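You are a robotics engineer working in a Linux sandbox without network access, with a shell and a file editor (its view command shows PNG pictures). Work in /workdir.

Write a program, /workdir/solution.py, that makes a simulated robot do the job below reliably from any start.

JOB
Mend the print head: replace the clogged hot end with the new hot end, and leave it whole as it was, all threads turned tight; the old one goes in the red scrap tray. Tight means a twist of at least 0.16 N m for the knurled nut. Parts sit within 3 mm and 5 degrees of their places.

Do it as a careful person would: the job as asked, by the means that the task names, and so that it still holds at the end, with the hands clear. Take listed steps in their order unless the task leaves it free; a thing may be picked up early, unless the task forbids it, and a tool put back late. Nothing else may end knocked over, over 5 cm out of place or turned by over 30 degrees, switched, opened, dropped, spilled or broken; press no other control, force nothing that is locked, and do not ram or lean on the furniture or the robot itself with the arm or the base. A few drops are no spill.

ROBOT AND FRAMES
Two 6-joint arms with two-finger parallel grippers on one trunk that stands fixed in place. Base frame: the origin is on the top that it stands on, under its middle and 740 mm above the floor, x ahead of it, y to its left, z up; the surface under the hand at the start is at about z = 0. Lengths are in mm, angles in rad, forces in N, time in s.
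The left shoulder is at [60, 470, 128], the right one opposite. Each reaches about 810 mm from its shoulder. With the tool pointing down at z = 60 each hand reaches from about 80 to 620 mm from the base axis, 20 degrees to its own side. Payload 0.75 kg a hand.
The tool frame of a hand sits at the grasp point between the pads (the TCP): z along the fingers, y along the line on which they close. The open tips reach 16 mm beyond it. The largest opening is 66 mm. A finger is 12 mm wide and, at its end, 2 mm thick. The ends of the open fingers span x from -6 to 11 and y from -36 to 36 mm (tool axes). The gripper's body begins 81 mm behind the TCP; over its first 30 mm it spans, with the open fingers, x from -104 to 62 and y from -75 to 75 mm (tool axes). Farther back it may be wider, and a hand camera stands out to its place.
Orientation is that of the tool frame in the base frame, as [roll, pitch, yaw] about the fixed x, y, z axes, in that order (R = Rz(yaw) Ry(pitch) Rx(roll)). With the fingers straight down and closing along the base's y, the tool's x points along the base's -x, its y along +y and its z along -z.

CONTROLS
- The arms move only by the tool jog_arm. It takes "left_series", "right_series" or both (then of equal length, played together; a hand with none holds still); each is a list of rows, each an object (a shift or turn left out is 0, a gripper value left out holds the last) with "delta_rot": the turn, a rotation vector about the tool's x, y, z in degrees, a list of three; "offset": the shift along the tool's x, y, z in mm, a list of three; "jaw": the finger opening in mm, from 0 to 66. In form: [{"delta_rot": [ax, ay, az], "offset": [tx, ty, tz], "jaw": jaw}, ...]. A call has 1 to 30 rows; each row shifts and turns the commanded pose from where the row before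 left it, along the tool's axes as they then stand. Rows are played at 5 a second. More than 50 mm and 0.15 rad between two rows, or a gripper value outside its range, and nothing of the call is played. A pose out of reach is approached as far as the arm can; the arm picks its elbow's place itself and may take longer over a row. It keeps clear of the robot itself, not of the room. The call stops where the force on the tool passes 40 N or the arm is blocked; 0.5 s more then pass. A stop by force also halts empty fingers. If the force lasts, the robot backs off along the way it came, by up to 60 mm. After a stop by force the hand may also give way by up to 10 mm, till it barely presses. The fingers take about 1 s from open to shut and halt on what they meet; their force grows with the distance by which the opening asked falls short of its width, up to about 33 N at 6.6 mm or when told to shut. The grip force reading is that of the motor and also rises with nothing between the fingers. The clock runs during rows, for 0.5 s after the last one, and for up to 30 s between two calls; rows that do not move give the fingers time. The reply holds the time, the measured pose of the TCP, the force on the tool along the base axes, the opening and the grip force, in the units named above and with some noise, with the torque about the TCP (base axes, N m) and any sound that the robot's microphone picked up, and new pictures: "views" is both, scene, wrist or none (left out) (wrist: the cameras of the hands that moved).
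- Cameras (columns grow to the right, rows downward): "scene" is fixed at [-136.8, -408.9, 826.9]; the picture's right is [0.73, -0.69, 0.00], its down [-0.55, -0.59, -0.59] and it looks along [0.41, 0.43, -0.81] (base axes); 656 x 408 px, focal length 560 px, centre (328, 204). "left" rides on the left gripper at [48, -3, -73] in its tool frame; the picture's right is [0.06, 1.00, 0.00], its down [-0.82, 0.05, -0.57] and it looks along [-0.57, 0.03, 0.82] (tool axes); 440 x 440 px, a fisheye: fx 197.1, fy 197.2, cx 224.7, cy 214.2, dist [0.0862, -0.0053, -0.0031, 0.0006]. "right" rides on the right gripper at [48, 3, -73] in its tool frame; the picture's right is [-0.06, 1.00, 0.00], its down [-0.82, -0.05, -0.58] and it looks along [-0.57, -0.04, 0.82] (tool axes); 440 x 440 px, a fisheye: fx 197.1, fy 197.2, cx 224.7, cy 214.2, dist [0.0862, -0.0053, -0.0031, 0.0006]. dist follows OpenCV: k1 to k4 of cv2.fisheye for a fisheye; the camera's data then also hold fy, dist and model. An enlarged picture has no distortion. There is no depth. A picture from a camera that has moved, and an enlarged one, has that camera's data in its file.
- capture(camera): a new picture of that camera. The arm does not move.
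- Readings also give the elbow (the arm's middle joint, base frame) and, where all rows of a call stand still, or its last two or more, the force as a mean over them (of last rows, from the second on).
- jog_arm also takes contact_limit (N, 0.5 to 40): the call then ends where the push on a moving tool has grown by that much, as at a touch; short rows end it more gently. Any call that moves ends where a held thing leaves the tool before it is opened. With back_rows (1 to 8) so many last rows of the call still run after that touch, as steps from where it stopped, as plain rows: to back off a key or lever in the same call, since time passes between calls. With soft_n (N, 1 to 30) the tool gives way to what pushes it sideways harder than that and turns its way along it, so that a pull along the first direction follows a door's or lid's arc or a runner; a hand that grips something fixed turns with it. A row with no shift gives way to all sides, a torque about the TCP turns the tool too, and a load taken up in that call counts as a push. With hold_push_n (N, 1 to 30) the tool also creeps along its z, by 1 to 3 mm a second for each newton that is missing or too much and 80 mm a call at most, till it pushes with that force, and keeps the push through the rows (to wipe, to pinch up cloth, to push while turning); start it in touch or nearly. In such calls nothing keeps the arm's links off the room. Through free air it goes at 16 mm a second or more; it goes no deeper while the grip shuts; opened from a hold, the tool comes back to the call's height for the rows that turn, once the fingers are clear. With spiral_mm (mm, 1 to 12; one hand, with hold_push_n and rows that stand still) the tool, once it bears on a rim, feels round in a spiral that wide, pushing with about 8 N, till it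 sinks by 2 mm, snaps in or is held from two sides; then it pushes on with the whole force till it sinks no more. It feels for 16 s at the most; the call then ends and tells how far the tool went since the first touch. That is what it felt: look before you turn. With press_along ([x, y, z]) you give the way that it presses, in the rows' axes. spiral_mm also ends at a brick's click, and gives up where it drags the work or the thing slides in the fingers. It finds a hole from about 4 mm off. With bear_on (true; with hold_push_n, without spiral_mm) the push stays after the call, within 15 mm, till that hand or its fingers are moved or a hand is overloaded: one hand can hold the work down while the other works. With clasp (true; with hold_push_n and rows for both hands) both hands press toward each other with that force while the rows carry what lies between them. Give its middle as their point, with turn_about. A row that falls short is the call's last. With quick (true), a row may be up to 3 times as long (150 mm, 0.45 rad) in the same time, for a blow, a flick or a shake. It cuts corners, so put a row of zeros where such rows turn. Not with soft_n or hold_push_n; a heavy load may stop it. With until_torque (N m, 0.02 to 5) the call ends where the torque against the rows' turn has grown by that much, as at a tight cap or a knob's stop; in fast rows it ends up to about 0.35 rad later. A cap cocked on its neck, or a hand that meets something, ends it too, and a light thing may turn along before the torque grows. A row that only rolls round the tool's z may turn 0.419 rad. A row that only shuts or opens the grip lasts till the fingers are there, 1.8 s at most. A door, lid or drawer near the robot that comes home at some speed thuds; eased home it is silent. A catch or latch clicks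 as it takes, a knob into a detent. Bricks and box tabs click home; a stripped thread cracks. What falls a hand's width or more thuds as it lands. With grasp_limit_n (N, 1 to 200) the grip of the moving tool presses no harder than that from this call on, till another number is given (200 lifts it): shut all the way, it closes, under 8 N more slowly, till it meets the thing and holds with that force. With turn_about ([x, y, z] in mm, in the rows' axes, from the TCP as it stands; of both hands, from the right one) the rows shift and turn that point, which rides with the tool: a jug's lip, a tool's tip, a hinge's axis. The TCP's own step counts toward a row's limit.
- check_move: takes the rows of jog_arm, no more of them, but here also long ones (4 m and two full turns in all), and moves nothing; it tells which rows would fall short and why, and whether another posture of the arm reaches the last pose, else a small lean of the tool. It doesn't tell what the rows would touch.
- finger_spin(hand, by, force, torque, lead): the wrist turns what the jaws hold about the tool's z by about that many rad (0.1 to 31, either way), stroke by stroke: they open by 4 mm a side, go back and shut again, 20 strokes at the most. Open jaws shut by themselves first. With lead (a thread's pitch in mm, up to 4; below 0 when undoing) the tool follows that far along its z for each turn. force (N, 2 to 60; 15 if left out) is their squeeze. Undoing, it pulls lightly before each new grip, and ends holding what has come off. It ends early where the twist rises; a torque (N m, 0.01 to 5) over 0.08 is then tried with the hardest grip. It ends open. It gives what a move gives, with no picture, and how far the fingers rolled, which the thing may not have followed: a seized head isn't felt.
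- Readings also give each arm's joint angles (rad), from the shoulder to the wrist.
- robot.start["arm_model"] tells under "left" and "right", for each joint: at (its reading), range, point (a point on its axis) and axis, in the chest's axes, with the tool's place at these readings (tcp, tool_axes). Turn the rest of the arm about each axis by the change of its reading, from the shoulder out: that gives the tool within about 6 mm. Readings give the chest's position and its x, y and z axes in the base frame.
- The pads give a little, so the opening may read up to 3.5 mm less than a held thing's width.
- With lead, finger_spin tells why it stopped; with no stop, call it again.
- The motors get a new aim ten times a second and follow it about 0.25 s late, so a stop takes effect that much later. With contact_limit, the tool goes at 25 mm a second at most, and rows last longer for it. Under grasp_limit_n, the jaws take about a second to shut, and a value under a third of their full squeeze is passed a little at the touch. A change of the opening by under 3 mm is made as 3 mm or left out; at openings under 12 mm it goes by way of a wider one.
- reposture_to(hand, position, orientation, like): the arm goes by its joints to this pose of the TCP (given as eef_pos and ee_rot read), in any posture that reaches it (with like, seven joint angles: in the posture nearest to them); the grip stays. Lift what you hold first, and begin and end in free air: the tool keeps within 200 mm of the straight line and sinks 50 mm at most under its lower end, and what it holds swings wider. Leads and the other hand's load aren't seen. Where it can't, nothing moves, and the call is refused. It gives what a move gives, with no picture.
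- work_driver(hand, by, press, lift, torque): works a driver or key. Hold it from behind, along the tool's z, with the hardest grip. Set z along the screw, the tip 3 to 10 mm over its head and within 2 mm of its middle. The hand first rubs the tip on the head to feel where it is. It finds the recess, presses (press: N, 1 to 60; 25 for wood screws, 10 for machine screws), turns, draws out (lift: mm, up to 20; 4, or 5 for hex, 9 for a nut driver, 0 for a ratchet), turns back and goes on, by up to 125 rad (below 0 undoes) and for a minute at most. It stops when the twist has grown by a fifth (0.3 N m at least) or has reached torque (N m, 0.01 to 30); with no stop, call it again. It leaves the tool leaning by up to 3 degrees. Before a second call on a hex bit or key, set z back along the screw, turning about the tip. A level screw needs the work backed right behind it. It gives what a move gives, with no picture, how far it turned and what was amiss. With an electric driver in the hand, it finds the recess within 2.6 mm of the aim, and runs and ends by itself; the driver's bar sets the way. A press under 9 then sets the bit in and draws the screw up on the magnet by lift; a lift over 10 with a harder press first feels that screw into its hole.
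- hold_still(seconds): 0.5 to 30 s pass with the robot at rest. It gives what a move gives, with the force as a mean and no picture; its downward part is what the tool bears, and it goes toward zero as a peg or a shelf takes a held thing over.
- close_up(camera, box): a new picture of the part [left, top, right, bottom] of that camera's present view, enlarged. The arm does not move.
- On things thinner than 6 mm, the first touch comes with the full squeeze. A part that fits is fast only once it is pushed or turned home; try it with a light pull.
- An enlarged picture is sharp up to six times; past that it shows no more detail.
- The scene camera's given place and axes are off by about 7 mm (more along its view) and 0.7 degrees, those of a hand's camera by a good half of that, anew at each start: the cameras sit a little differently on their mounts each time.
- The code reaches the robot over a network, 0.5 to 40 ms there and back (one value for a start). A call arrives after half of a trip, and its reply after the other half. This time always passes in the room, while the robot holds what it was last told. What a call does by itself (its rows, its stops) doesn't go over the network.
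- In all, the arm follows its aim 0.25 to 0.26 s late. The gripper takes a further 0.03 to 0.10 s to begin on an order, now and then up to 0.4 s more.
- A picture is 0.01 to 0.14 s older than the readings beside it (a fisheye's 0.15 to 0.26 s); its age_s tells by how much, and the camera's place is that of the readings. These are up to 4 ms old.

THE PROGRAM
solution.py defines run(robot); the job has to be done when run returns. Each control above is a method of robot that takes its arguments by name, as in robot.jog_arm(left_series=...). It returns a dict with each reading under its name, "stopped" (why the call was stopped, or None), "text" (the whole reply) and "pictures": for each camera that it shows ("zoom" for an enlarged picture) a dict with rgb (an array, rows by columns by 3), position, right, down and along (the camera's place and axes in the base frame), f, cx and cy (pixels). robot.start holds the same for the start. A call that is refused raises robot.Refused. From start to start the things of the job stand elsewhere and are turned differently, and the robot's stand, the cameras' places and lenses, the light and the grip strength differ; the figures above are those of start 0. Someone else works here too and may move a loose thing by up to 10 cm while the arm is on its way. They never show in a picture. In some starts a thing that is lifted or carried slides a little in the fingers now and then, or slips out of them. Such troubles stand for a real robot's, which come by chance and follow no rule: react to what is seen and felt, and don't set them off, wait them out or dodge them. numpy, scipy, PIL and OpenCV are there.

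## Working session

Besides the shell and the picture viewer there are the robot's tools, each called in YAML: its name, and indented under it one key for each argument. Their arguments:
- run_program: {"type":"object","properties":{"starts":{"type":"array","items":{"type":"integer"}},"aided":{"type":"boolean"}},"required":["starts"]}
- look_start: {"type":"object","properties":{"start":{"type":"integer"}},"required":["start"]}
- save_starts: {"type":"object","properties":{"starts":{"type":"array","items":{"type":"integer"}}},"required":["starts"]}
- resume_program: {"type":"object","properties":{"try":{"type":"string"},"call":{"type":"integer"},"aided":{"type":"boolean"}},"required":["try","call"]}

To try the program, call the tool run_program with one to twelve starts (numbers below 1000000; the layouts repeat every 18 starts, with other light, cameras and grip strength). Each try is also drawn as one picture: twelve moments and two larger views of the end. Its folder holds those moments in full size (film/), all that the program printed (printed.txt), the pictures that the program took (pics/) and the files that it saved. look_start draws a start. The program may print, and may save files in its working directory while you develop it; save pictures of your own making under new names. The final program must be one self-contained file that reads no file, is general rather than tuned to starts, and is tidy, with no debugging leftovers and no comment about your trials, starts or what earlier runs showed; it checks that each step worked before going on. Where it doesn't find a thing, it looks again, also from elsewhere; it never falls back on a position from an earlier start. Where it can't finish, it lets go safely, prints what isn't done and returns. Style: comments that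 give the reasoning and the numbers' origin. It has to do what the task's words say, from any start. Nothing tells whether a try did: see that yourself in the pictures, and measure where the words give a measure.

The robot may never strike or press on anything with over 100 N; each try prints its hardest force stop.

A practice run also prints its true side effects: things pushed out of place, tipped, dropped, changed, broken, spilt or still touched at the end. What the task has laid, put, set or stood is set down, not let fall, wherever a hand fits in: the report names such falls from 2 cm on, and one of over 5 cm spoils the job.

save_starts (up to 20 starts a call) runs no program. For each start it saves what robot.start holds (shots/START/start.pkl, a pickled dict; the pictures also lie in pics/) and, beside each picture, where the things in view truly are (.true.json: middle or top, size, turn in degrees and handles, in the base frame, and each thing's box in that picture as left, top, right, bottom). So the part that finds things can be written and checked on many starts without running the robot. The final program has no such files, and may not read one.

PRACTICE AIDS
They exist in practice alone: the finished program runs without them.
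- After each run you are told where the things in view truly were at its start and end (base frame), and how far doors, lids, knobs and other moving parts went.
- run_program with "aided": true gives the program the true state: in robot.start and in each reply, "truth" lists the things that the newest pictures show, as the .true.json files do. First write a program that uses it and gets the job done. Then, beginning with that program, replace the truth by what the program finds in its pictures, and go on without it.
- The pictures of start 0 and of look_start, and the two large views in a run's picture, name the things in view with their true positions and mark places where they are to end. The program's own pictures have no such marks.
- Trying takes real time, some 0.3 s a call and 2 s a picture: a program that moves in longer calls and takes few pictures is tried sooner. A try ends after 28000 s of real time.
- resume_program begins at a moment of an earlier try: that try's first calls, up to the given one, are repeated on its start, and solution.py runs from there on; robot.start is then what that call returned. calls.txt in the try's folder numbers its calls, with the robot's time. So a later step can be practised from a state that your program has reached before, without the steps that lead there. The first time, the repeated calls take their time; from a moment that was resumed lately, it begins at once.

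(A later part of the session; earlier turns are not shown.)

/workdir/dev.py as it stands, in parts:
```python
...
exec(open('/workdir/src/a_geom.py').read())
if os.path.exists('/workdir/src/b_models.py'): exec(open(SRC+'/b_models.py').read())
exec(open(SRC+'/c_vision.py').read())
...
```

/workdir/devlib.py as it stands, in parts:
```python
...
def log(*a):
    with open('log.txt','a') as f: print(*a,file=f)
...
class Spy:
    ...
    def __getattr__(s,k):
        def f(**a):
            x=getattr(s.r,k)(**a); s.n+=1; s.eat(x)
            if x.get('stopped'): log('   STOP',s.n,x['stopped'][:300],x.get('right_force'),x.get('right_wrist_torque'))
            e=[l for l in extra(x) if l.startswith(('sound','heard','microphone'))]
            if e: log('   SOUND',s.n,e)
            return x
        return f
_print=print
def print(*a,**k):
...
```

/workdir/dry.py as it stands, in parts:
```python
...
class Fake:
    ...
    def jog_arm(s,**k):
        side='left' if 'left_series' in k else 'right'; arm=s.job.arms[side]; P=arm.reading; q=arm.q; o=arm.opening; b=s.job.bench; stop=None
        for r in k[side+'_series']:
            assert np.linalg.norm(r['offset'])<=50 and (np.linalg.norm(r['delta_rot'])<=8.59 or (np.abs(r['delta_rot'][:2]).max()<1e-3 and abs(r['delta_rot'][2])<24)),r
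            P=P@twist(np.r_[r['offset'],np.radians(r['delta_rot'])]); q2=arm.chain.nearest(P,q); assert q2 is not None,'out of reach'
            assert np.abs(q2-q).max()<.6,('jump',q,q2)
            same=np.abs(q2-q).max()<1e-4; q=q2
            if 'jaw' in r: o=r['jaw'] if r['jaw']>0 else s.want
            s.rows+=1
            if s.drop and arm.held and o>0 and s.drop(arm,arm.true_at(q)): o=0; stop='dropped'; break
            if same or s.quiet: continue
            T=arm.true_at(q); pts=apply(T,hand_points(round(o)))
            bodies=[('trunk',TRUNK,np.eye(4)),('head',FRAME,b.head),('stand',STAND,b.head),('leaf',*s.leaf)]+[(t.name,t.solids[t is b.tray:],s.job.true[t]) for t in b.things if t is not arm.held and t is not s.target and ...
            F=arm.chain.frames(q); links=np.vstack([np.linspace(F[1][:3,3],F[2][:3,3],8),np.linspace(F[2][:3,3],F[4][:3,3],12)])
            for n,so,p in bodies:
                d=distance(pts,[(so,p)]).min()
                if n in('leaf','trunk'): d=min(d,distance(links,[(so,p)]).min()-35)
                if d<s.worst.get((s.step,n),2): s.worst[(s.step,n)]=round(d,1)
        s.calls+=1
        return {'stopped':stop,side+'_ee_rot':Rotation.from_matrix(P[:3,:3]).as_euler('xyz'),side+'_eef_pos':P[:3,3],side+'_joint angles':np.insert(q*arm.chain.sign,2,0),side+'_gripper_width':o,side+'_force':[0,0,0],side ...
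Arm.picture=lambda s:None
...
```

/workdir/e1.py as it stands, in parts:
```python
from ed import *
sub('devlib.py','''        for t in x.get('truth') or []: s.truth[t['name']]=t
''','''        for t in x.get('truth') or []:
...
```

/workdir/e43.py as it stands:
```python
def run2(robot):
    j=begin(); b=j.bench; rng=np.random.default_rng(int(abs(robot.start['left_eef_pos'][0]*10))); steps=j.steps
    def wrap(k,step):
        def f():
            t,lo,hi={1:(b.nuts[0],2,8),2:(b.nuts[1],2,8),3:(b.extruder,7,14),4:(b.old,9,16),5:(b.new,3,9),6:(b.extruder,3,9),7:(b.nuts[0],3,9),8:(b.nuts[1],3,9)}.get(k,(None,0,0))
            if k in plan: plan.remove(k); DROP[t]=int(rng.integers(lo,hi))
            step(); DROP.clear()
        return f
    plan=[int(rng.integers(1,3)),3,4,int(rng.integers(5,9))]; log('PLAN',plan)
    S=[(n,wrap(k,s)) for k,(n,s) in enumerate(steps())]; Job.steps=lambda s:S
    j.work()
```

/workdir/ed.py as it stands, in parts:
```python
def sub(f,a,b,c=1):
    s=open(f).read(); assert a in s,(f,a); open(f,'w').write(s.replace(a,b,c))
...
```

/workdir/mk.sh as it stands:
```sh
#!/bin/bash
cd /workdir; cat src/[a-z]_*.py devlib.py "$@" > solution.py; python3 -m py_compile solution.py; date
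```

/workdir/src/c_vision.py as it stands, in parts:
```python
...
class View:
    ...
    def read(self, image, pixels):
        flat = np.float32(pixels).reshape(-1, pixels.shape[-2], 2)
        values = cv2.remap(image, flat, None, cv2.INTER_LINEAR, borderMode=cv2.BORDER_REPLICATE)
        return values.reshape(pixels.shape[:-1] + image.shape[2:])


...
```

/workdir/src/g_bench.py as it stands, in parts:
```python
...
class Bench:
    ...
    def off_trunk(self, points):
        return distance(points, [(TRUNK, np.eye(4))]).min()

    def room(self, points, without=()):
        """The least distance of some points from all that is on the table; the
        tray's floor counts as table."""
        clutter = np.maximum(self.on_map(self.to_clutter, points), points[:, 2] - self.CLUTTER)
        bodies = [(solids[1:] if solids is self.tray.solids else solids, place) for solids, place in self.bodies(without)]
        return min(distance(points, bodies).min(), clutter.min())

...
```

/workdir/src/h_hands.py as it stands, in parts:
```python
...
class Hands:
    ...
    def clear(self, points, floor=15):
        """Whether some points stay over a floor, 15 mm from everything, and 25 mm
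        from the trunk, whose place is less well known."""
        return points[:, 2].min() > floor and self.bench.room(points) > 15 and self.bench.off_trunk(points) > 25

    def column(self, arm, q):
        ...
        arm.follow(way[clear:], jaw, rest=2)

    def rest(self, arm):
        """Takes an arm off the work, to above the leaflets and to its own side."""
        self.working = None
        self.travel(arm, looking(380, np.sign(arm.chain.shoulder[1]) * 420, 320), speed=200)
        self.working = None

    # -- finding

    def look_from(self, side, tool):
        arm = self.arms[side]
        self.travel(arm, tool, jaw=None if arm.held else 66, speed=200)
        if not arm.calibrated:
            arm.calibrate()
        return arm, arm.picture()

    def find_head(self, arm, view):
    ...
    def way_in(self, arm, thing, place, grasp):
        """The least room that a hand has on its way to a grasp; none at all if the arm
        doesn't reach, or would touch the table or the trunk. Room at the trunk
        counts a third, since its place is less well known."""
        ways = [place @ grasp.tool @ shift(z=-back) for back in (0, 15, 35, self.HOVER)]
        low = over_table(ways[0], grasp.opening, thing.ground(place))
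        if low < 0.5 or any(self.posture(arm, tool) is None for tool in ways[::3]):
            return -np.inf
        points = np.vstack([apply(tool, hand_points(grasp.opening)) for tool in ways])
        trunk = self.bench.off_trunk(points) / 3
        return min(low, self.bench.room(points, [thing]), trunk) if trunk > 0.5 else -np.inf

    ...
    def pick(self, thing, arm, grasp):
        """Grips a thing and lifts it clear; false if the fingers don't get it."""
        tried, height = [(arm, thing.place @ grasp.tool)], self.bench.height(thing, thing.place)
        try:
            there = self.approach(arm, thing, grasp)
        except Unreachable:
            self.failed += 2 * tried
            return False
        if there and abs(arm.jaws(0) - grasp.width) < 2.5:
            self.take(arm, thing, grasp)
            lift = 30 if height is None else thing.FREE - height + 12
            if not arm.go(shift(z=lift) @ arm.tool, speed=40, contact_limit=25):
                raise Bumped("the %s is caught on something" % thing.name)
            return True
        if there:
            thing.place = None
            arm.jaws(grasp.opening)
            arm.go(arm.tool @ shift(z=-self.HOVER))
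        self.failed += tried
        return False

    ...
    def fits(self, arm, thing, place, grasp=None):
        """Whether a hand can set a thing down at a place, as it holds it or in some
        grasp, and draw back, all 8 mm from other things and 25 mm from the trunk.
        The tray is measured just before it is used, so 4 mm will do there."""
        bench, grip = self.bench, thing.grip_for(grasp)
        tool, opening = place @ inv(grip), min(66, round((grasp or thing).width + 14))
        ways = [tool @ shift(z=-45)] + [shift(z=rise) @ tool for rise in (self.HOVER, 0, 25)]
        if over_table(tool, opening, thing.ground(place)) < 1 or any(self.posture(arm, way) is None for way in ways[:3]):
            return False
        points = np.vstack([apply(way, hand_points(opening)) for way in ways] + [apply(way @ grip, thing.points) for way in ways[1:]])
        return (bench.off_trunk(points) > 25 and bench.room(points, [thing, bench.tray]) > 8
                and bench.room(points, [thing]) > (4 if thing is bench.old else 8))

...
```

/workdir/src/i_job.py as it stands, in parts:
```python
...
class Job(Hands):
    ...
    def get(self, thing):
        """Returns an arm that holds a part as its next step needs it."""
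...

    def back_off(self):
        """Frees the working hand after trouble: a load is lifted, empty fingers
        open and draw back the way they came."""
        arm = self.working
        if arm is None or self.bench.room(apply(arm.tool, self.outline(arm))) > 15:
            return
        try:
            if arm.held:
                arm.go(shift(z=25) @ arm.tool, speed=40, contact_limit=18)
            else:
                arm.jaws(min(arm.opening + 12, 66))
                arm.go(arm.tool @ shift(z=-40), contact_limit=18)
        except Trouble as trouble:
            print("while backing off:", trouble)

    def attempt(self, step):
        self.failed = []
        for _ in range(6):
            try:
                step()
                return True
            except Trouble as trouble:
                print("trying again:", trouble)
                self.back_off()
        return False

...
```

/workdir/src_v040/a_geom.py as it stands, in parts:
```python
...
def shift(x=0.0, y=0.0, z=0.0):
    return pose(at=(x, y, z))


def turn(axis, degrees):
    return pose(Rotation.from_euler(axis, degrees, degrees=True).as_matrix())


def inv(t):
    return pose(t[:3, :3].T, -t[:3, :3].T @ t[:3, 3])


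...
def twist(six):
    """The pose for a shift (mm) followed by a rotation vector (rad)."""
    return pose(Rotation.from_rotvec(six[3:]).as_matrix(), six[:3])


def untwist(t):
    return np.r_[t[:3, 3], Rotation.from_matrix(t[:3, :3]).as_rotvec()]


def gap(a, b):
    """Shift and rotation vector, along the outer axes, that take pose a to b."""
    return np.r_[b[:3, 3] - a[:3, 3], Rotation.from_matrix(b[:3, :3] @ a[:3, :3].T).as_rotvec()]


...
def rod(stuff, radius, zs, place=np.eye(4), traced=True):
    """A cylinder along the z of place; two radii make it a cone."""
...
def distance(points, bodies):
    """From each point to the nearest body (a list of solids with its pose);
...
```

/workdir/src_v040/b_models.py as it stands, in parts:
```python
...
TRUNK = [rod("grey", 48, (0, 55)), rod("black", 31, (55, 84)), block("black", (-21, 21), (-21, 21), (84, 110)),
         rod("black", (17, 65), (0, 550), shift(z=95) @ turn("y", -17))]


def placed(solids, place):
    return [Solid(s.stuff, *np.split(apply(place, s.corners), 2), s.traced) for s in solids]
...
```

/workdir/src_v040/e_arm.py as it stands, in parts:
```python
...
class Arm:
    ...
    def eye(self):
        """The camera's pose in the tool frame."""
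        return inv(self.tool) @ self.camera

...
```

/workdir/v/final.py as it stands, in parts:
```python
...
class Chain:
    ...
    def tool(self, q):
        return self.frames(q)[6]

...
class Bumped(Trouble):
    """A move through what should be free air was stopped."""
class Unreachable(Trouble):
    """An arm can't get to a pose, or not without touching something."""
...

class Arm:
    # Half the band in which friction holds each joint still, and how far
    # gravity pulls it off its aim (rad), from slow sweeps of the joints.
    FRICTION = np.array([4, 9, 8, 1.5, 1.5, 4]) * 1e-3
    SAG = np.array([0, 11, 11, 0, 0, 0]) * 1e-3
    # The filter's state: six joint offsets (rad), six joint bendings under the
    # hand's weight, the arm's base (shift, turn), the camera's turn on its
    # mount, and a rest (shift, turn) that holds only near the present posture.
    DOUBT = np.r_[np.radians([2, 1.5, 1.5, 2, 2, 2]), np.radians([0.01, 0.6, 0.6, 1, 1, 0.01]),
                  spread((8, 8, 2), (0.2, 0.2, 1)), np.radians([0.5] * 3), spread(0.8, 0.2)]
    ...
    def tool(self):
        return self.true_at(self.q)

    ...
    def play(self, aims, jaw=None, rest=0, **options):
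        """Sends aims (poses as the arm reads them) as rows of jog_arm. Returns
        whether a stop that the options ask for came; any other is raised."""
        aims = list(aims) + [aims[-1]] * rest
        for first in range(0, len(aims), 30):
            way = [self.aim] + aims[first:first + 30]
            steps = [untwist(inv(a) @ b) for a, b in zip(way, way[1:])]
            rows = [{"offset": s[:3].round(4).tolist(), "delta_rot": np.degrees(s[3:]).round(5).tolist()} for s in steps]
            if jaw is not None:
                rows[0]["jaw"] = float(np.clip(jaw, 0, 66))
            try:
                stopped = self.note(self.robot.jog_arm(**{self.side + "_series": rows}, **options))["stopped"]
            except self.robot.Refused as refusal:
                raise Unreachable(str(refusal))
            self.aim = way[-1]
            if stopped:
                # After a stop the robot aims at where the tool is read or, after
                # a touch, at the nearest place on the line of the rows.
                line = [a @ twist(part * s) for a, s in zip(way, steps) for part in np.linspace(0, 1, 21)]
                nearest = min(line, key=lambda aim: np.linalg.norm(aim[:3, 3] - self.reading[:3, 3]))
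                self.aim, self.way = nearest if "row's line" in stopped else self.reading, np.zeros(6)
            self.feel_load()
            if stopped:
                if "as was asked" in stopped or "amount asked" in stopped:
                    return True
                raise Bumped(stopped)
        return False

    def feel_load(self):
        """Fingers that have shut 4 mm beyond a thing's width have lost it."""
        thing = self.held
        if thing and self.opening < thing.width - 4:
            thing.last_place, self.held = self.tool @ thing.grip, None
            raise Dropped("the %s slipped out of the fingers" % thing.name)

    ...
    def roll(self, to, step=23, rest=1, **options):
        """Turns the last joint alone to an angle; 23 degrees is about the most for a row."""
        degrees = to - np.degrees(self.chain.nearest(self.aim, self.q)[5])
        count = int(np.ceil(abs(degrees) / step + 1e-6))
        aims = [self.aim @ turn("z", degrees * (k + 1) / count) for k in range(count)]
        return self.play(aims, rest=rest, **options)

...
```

```bash
cd /workdir && cut -c1-900 runs/045_start0/log.txt
```

```text
hover aim-reading [-0.7  1.5 -0.2 -0.2  0.1 -0.1] stopped None [] ['stopped', 'text', 'time', 'chest position', 'chest axes', 'truth', 'pictures']
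CHECK {'stopped': None, 'text': "right hand would fall short: row 2, 3, 4, 5 (row 2: the arm would meet the robot's body; short by 5.0 mm and 0.0 rad; no clear posture reaches the last pose from here)", 'right hand would fall short': "row 2, 3, 4, 5 (row 2: the arm would meet the robot's body; short by 5.0 mm and 0.0 rad; no clear posture reaches the last pose from here)", 'truth': [{'name': 'new hot end', 'centre': [278.0, 55.0, 12.0], 'size': [28.0, 28.0, 76.0], 'yaw': 71.0, 'tilt': 84, 'foot_top_z': [-6.0, 30.0]}, {'name': 'extruder', 'centre': [198.0, -40.0, 94.0], 'size': [78.0, 56.0, 36.0], 'yaw': -90.0, 'tilt': 0, 'foot_top_z': [76.0, 112.0]}, {'name': 'knurled nut', 'centre': [191.0, -12.0, 116.0], 'size': [25.0, 25.0, 15.0], 'yaw': -90.0, 'tilt': 0, 'foot_top_z': [109.0, 124.0]}, {'name': 'knurled nut', 'centre': [191.0, -68.0, 116.0], 'size': [25.0, 25.0, 15.0], 'yaw': -90.0, '
CHECK {'stopped': None, 'text': 'every row is in reach', 'every row is in reach': '', 'truth': [{'name': 'new hot end', 'centre': [278.0, 55.0, 12.0], 'size': [28.0, 28.0, 76.0], 'yaw': 71.0, 'tilt': 84, 'foot_top_z': [-6.0, 30.0]}, {'name': 'extruder', 'centre': [198.0, -40.0, 94.0], 'size': [78.0, 56.0, 36.0], 'yaw': -90.0, 'tilt': 0, 'foot_top_z': [76.0, 112.0]}, {'name': 'knurled nut', 'centre': [191.0, -12.0, 116.0], 'size': [25.0, 25.0, 15.0], 'yaw': -90.0, 'tilt': 0, 'foot_top_z': [109.0, 124.0]}, {'name': 'knurled nut', 'centre': [191.0, -68.0, 116.0], 'size': [25.0, 25.0, 15.0], 'yaw': -90.0, 'tilt': 0, 'foot_top_z': [109.0, 124.0]}, {'name': 'scrap', 'top': [206.0, -215.0, 4.0], 'size': [124.0, 94.0], 'yaw': -87.0}, {'name': 'red scrap tray', 'centre': [206.0, -215.0, 16.0], 'size': [130.0, 100.0, 32.0], 'yaw': -87.0, 'tilt': 0, 'foot_top_z': [0.0, 32.0]}, {'name': 'spacer', 'c
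in 40 aim-reading [-2.6  1.1 -1.4 -0.1  0.2  0.3] stopped None [] ['stopped', 'text', 'time', 'chest position', 'chest axes', 'truth', 'pictures']
in 60 aim-reading [-3.9  6.6  8.8 -0.1  0.2  0.2] stopped None [] ['stopped', 'text', 'time', 'chest position', 'chest axes', 'truth', 'pictures']
in 75 aim-reading [-6.3 13.  20.6 -0.1  0.2  0.2] stopped None [] ['stopped', 'text', 'time', 'chest position', 'chest axes', 'truth', 'pictures']
in 90 aim-reading [-8.4 20.  33.5 -0.1  0.2  0.2] stopped None [] ['stopped', 'text', 'time', 'chest position', 'chest axes', 'truth', 'pictures']
time: 14.4
left_eef_pos: [285.8, 43.2, 268.5]
left_ee_rot: [3.12, -0.012, 3.135]
left_force: [2.2, -5.0, 1.8]
left_wrist_torque: [0.05, 0.05, 0.02]
left_gripper_width: 66.0
left_grip_force: 0.0
left_joint angles: [1.084, 0.574, 0.0, 0.583, 0.0, 2.009, 1.077]
left_elbow: [160.2, 281.9, 348.1]
right_eef_pos: [72.7, -333.3, 81.1]
right_ee_rot: [2.62, 0.0, 0.309]
right_force: [-1.8, 2.4, 2.7]
right_wrist_torque: [-0.14, 0.05, 0.01]
right_gripper_width: 66.0
right_grip_force: 0.2
right_joint angles: [1.646, -0.223, 0.0, 2.435, -0.117, 1.44, -1.759]
right_elbow: [61.0, -478.0, 434.1]
right hand out of reach, approached as far as the arm can: row 1 (row 1: the arm would meet the robot's body; short by 16.0 mm and 0.0 rad)
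right joints allow a turn about the tool's z of: [0.0, -1.222]
chest position: [-0.1, -0.1, 128.3]
chest axes: [[1.0, 0.0, 0.0], [0.0, 1.0, 0.0], [0.0, 0.0, 1.0]]
out 80 aim-reading [-7.  15.  30.3 -1.1  0.  -0.1] stopped None [] ['stopped', 'text', 'time', 'chest position', 'chest axes', 'truth', 'pictures']
out 60 aim-reading [-6.2 15.2 30.2 -1.4 -0.1 -0.2] stopped None [] ['stopped', 'text', 'time', 'chest position', 'chest axes', 'truth', 'pictures']
out 30 aim-reading [-6.7 15.4 29.8 -1.3 -0.  -0.2] stopped None [] ['stopped', 'text', 'time', 'chest position', 'chest axes', 'truth', 'pictures']
out 0 aim-reading [-6.7 16.2 32.  -0.9 -0.  -0.3] stopped None [] ['stopped', 'text', 'time', 'chest position', 'chest axes', 'truth', 'pictures']
```

```bash
cd /workdir && cat ed.py && cp -r src src_v043 && cat > /tmp/p1.py <<'E'
exec(open('/workdir/ed.py').read())
sub('e_arm','''        aims = list(aims) + [aims[-1]] * rest
        for first''','''        aims = [row for a, b in zip([self.aim] + aims, aims) for row in rows_between(a, b)] + [aims[-1]] * rest
        for first''')
sub('e_arm','''            self.feel_load()
            if stopped:
                if "as was asked" in stopped or "amount asked" in stopped:
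                    return True
                raise Bumped(stopped)
''','''            elif "as far as the arm can" in self.reply["text"]:
                # The robot has kept clear of itself, and aims at where it has got to.
                self.aim = self.chain.tool(self.q + self.way * self.FRICTION - self.sag)
            self.feel_load()
            if stopped:
                if "as was asked" in stopped or "amount asked" in stopped:
                    return True
                raise Bumped(stopped)
            if np.linalg.norm(gap(self.aim, way[-1])[:3]) > 6:
                raise Unreachable("the %s arm falls short of a pose" % self.side)
''')
sub('e_arm','''class Arm:
''','''def rows_between(a, b):
    """Poses from a on to b, in steps that a row can take: 50 mm and 0.15 rad, or
    0.419 rad of a mere roll."""
    step = untwist(inv(a) @ b)
    widest = 0.41 if np.abs(step[:5]).max() < 1e-4 else 0.145
    count = int(max(np.linalg.norm(step[:3]) / 48, np.linalg.norm(step[3:]) / widest)) + 1
    return [a @ twist(step * k / count) for k in range(1, count + 1)]


class Arm:
''')
E
python3 /tmp/p1.py; grep -n "off_trunk" src/*.py; sed -n 1,75p src/a_geom.py
```

```text
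def sub(f,a,b,c=1):
    s=open(f).read(); assert a in s,(f,a); open(f,'w').write(s.replace(a,b,c))
def cut(f,a,b,new):
    """replace from marker a up to (not including) marker b (None = end)"""
    s=open(f).read(); i=s.index(a); k=len(s) if b is None else s.index(b,i+1); open(f,'w').write(s[:i]+new+s[k:])
src/g_bench.py:170:    def off_trunk(self, points):
src/h_hands.py:65:        return points[:, 2].min() > floor and self.bench.room(points) > 15 and self.bench.off_trunk(points) > 25
src/h_hands.py:264:        trunk = self.bench.off_trunk(points) / 3
src/h_hands.py:379:        return (bench.off_trunk(points) > 25 and bench.room(points, [thing, bench.tray]) > 8
import functools
import itertools

import cv2
import numpy as np
from scipy import ndimage
from scipy.sparse.csgraph import dijkstra
from scipy.spatial.transform import Rotation

# ---------------------------------------------------------------------------
# Frames. A pose is a 4 x 4 matrix in millimetres; angles in code are degrees
# unless a name says otherwise.
# ---------------------------------------------------------------------------


def pose(rot=None, at=(0, 0, 0)):
    t = np.eye(4)
    if rot is not None:
        t[:3, :3] = rot
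    t[:3, 3] = at
    return t


def shift(x=0.0, y=0.0, z=0.0):
    return pose(at=(x, y, z))


def turn(axis, degrees):
    return pose(Rotation.from_euler(axis, degrees, degrees=True).as_matrix())


def inv(t):
    return pose(t[:3, :3].T, -t[:3, :3].T @ t[:3, 3])


def apply(t, points):
    return np.asarray(points, float) @ t[:3, :3].T + t[:3, 3]


def twist(six):
    """The pose for a shift (mm) followed by a rotation vector (rad)."""
    return pose(Rotation.from_rotvec(six[3:]).as_matrix(), six[:3])


def untwist(t):
    return np.r_[t[:3, 3], Rotation.from_matrix(t[:3, :3]).as_rotvec()]


def gap(a, b):
    """Shift and rotation vector, along the outer axes, that take pose a to b."""
    return np.r_[b[:3, 3] - a[:3, 3], Rotation.from_matrix(b[:3, :3] @ a[:3, :3].T).as_rotvec()]


def moved(t, six):
    """The inverse of gap: pose t shifted and turned along the outer axes."""
    return pose(Rotation.from_rotvec(six[3:]).as_matrix() @ t[:3, :3], t[:3, 3] + six[:3])


def unit(v):
    return v / np.linalg.norm(v, axis=-1, keepdims=True)


def heading(v):
    return np.degrees(np.arctan2(v[1], v[0]))


def wrap(degrees):
    return (degrees + 180.0) % 360.0 - 180.0


def angle_between(a, b):
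    return np.degrees(np.arccos(np.clip(unit(a) @ unit(b), -1, 1)))


def spread(mm, degrees):Traceback (most recent call last):
  File "/tmp/p1.py", line 2, in <module>
    sub('e_arm','''        aims = list(aims) + [aims[-1]] * rest
    ~~~^^^^^^^^^^^^^^^^^^^^^^^^^^^^^^^^^^^^^^^^^^^^^^^^^^^^^^^^^
            for first''','''        aims = [row for a, b in zip([self.aim] + aims, aims) for row in rows_between(a, b)] + [aims[-1]] * rest
            ^^^^^^^^^^^^^^^^^^^^^^^^^^^^^^^^^^^^^^^^^^^^^^^^^^^^^^^^^^^^^^^^^^^^^^^^^^^^^^^^^^^^^^^^^^^^^^^^^^^^^^^^^^^^^^^^^^^^^^^^^^^^^^^
            for first''')
            ^^^^^^^^^^^^^
  File "<string>", line 2, in sub
FileNotFoundError: [Errno 2] No such file or directory: 'e_arm'
```

```bash
cd /workdir && sed -i "s/sub('e_arm'/sub('src\/e_arm.py'/" /tmp/p1.py && cat >> /tmp/p1.py <<'E'
sub('src/b_models.py','''         rod("black", (17, 65), (0, 550), shift(z=95) @ turn("y", -17))]
''','''         rod("black", (17, 65), (0, 550), shift(z=95) @ turn("y", -17))]
# The robot lets no hand come nearer than this to the column under a shoulder.
COLUMNS = [rod("black", 97, (0, 200), shift(60, side * 470)) for side in (1, -1)]
''')
sub('src/g_bench.py','''    def off_trunk(self, points):
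        return distance(points, [(TRUNK, np.eye(4))]).min()
''','''    def off_robot(self, points):
        """The room that some points have at the robot itself. At the trunk, whose
        place is less well known, it counts a third."""
        return min(distance(points, [(TRUNK, np.eye(4))]).min() / 3, distance(points, [(COLUMNS, np.eye(4))]).min())
''')
sub('src/h_hands.py','''        """Whether some points stay over a floor, 15 mm from everything, and 25 mm
        from the trunk, whose place is less well known."""
        return points[:, 2].min() > floor and self.bench.room(points) > 15 and self.bench.off_trunk(points) > 25
''','''        """Whether some points stay over a floor, 15 mm from all things and 8 from the robot."""
        return points[:, 2].min() > floor and self.bench.room(points) > 15 and self.bench.off_robot(points) > 8
''')
sub('src/h_hands.py','''        """The least room that a hand has on its way to a grasp; none at all if the arm
        doesn't reach, or would touch the table or the trunk. Room at the trunk
        counts a third, since its place is less well known."""''','''        """The least room that a hand has on its way to a grasp; none at all if the arm
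        doesn't reach, or would touch the table or the robot."""''')
sub('src/h_hands.py','''        trunk = self.bench.off_trunk(points) / 3
        return min(low, self.bench.room(points, [thing]), trunk) if trunk > 0.5 else -np.inf
''','''        robot = self.bench.off_robot(points)
        return min(low, self.bench.room(points, [thing]), robot) if robot > 0.5 else -np.inf
''')
sub('src/h_hands.py','''        grasp, and draw back, all 8 mm from other things and 25 mm from the trunk.
        The tray is measured just before it is used, so 4 mm will do there."""''','''        grasp, and draw back, all 8 mm from other things and the robot. The tray
        is measured just before it is used, so 4 mm will do there."""''')
sub('src/h_hands.py','bench.off_trunk(points) > 25 and','bench.off_robot(points) > 8 and')
s=open('src/i_job.py').read(); i=s.index('    def back_off(self):'); k=s.index('    def attempt(self')
bo=s[i:k]; open('src/i_job.py','w').write(s[:i]+s[k:])
sub('src/h_hands.py','    # -- finding\n',bo+'    # -- finding\n')
sub('src/h_hands.py','''            self.failed += 2 * tried
            return False''','''            self.failed += 2 * tried
            self.back_off()
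            return False''')
sub('devlib.py',"            if e: log('   SOUND',s.n,e)","            if e: log('   SOUND',s.n,e)\n            for l in x.get('text','').split('\\n'):\n                if 'as far as' in l or 'short' in l: log('   SHORT',s.n,l[:170],x.get('right_joint angles' if 'right' in l[:8] else 'left_joint angles'))")
sub('dry.py',"return {'stopped':stop,","return {'text':'','stopped':stop,")
E
python3 /tmp/p1.py; sed -n 75,142p src/a_geom.py; grep -n "def distance" -A14 src/*.py | head -30; bash dryall.sh 260
```

```text
def spread(mm, degrees):
    """Standard deviations of a pose: three shifts and three turns."""
    return np.r_[np.broadcast_to(mm, 3), np.radians(np.broadcast_to(degrees, 3))]


class Solid:
    """A convex solid of one material, lofted between two like polygons."""

    def __init__(self, stuff, foot, top, traced=True):
        self.stuff, self.traced = stuff, traced
        foot, top = np.array(foot, float), np.array(top, float)
        n = len(foot)
        self.corners = np.vstack([foot, top])
        self.middle = self.corners.mean(0)
        this, after = np.arange(n), (np.arange(n) + 1) % n
        cap = np.cross(foot[n // 3] - foot[0], foot[2 * n // 3 + (n == 4)] - foot[0])
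        normals = unit(np.vstack([np.cross(foot[after] - foot, top - foot), cap, cap]))
        on_face = np.vstack([foot, foot[0], top[0]])
        self.normals = normals * np.sign(np.sum(normals * (on_face - self.middle), 1))[:, None]
        self.offsets = np.sum(self.normals * on_face, 1)
        # Each edge: its two corners and the two faces that meet in it.
        self.edges = np.vstack([np.c_[this, after, this, np.full(n, n)],
                                np.c_[this + n, after + n, this, np.full(n, n + 1)],
                                np.c_[after, after + n, this, after]])

    def depth(self, eye, rays):
        """How far along each ray the solid begins; infinite for a miss."""
        slope = rays @ self.normals.T
        with np.errstate(divide="ignore", invalid="ignore"):
            reach = (self.offsets - self.normals @ eye) / slope
        enter = np.where(slope < 0, reach, -np.inf).max(1)
        leave = np.where(slope >= 0, reach, np.inf).min(1)
        return np.where((enter < leave) & (enter > 0), enter, np.inf)

    def outline(self, eye):
        """Corner pairs of the edges that bound the solid as seen from eye."""
        seen = self.normals @ eye > self.offsets
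        return self.edges[seen[self.edges[:, 2]] != seen[self.edges[:, 3]], :2]


def block(stuff, xs, ys, zs, corner=0.0, traced=True):
    """A box whose upright edges are rounded with the radius corner."""
    plan = []
    for k, (x, y) in enumerate([(xs[1] - corner, ys[1] - corner), (xs[0] + corner, ys[1] - corner),
                                (xs[0] + corner, ys[0] + corner), (xs[1] - corner, ys[0] + corner)]):
        for a in np.radians(90 * k + np.linspace(0, 90, 4 if corner else 1)):
            plan.append((x + corner * np.cos(a), y + corner * np.sin(a)))
    return Solid(stuff, *[[(x, y, z) for x, y in plan] for z in zs], traced)


def rod(stuff, radius, zs, place=np.eye(4), traced=True):
    """A cylinder along the z of place; two radii make it a cone."""
    a = np.linspace(0, 2 * np.pi, 24, endpoint=False)
    rings = [apply(place, np.c_[r * np.cos(a), r * np.sin(a), np.full(24, z)])
             for r, z in zip(np.broadcast_to(radius, 2), zs)]
    return Solid(stuff, *rings, traced)



def distance(points, bodies):
    """From each point to the nearest body (a list of solids with its pose);
    a little short near edges, and below zero inside."""
    nearest = np.full(points.shape[:-1], np.inf)
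    for solids, place in bodies:
        local = apply(inv(place), points)
        for solid in solids:
            nearest = np.minimum(nearest, (local @ solid.normals.T - solid.offsets).max(-1))
    return nearest
src/a_geom.py:134:def distance(points, bodies):
src/a_geom.py-135-    """From each point to the nearest body (a list of solids with its pose);
src/a_geom.py-136-    a little short near edges, and below zero inside."""
src/a_geom.py-137-    nearest = np.full(points.shape[:-1], np.inf)
src/a_geom.py-138-    for solids, place in bodies:
src/a_geom.py-139-        local = apply(inv(place), points)
src/a_geom.py-140-        for solid in solids:
src/a_geom.py-141-            nearest = np.minimum(nearest, (local @ solid.normals.T - solid.offsets).max(-1))
src/a_geom.py-142-    return nearest
0 OK 30s r:k0 r:k0 r:eS0 r:cS74 l:nS10 r:eS0 r:kS0 r:kS0 {(4, 'head'): 1.3, (5, 'head'): 2.0}
1 OK 47s r:k0 r:k0 r:eS0 r:cS74 l:n14 l:nS10 r:eS0 r:kS0 r:kS0 {(5, 'head'): 2.0}
2 OK 23s r:k0 r:k0 r:eS0 r:cS74 l:nS18 r:eS0 r:kS0 r:kS0 {(5, 'head'): 2.0}
3 OK 22s r:k0 r:k0 r:eS0 r:cS74 l:nS10 r:eS0 r:kS0 r:kS0 {(5, 'head'): 2.0}
4 OK 25s r:k0 r:k0 r:eS0 r:cS74 r:n2 r:nS10 r:eS0 r:kS0 r:kS0 {(5, 'head'): 2.0}
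5 OK 24s r:k0 r:k0 r:eS0 r:cS74 l:nS10 r:eS0 r:kS0 r:kS0 {(5, 'head'): 2.0}
6 OK 72s r:k0 r:k0 r:eS0 r:cS74 r:n6 l:n6 l:nS10 r:eS0 r:kS0 r:kS0 {(5, 'head'): 2.0}
7 OK 25s r:k0 r:k0 r:eS0 r:cS74 r:nS10 r:eS0 r:kS0 r:kS0 {(5, 'head'): 2.0}
8 OK 28s r:k0 r:k0 r:eS0 r:cS74 l:n14 l:nS10 r:eS0 r:kS0 r:kS0 {(5, 'head'): 2.0}
9 OK 31s r:k0 r:k0 r:eS0 r:cS74 r:n6 r:nS18 r:eS0 r:kS0 r:kS0 {(5, 'head'): 2.0}
10 OK 36s r:k0 r:k0 r:eS0 r:cS74 r:n13 r:nS10 r:eS0 r:kS0 r:kS0 {(5, 'head'): 2.0}
11 OK 24s r:k0 r:k0 r:eS0 r:cS74 r:n6 r:nS10 r:eS0 r:kS0 r:kS0 {(5, 'head'): 2.0}
12 OK 22s r:k0 r:k0 r:eS0 r:cS74 l:nS18 r:eS0 r:kS0 r:kS0 {(5, 'head'): 2.0}
13 OK 28s r:k0 r:k0 r:eS0 r:cS74 l:n2 l:nS10 r:eS0 r:kS0 r:kS0 {(5, 'head'): 2.0}
14 OK 25s r:k0 r:k0 r:eS0 r:cS74 l:nS10 r:eS0 r:kS0 r:kS0 {(5, 'head'): 2.0}
15 OK 26s r:k0 r:k0 r:eS0 r:cS74 l:n2 l:nS18 r:eS0 r:kS0 r:kS0 {(5, 'head'): 2.0}
16 OK 32s r:k0 r:k0 r:eS0 r:cS74 r:n14 l:nS10 r:eS0 r:kS0 r:kS0 {(5, 'head'): 2.0}
17 OK 22s r:k0 r:k0 r:eS0 r:cS74 r:nS18 r:eS0 r:kS0 r:kS0 {(5, 'head'): 2.0}
```

```bash
cd /workdir
./mk.sh e43.py
```

```text
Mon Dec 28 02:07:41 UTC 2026
```

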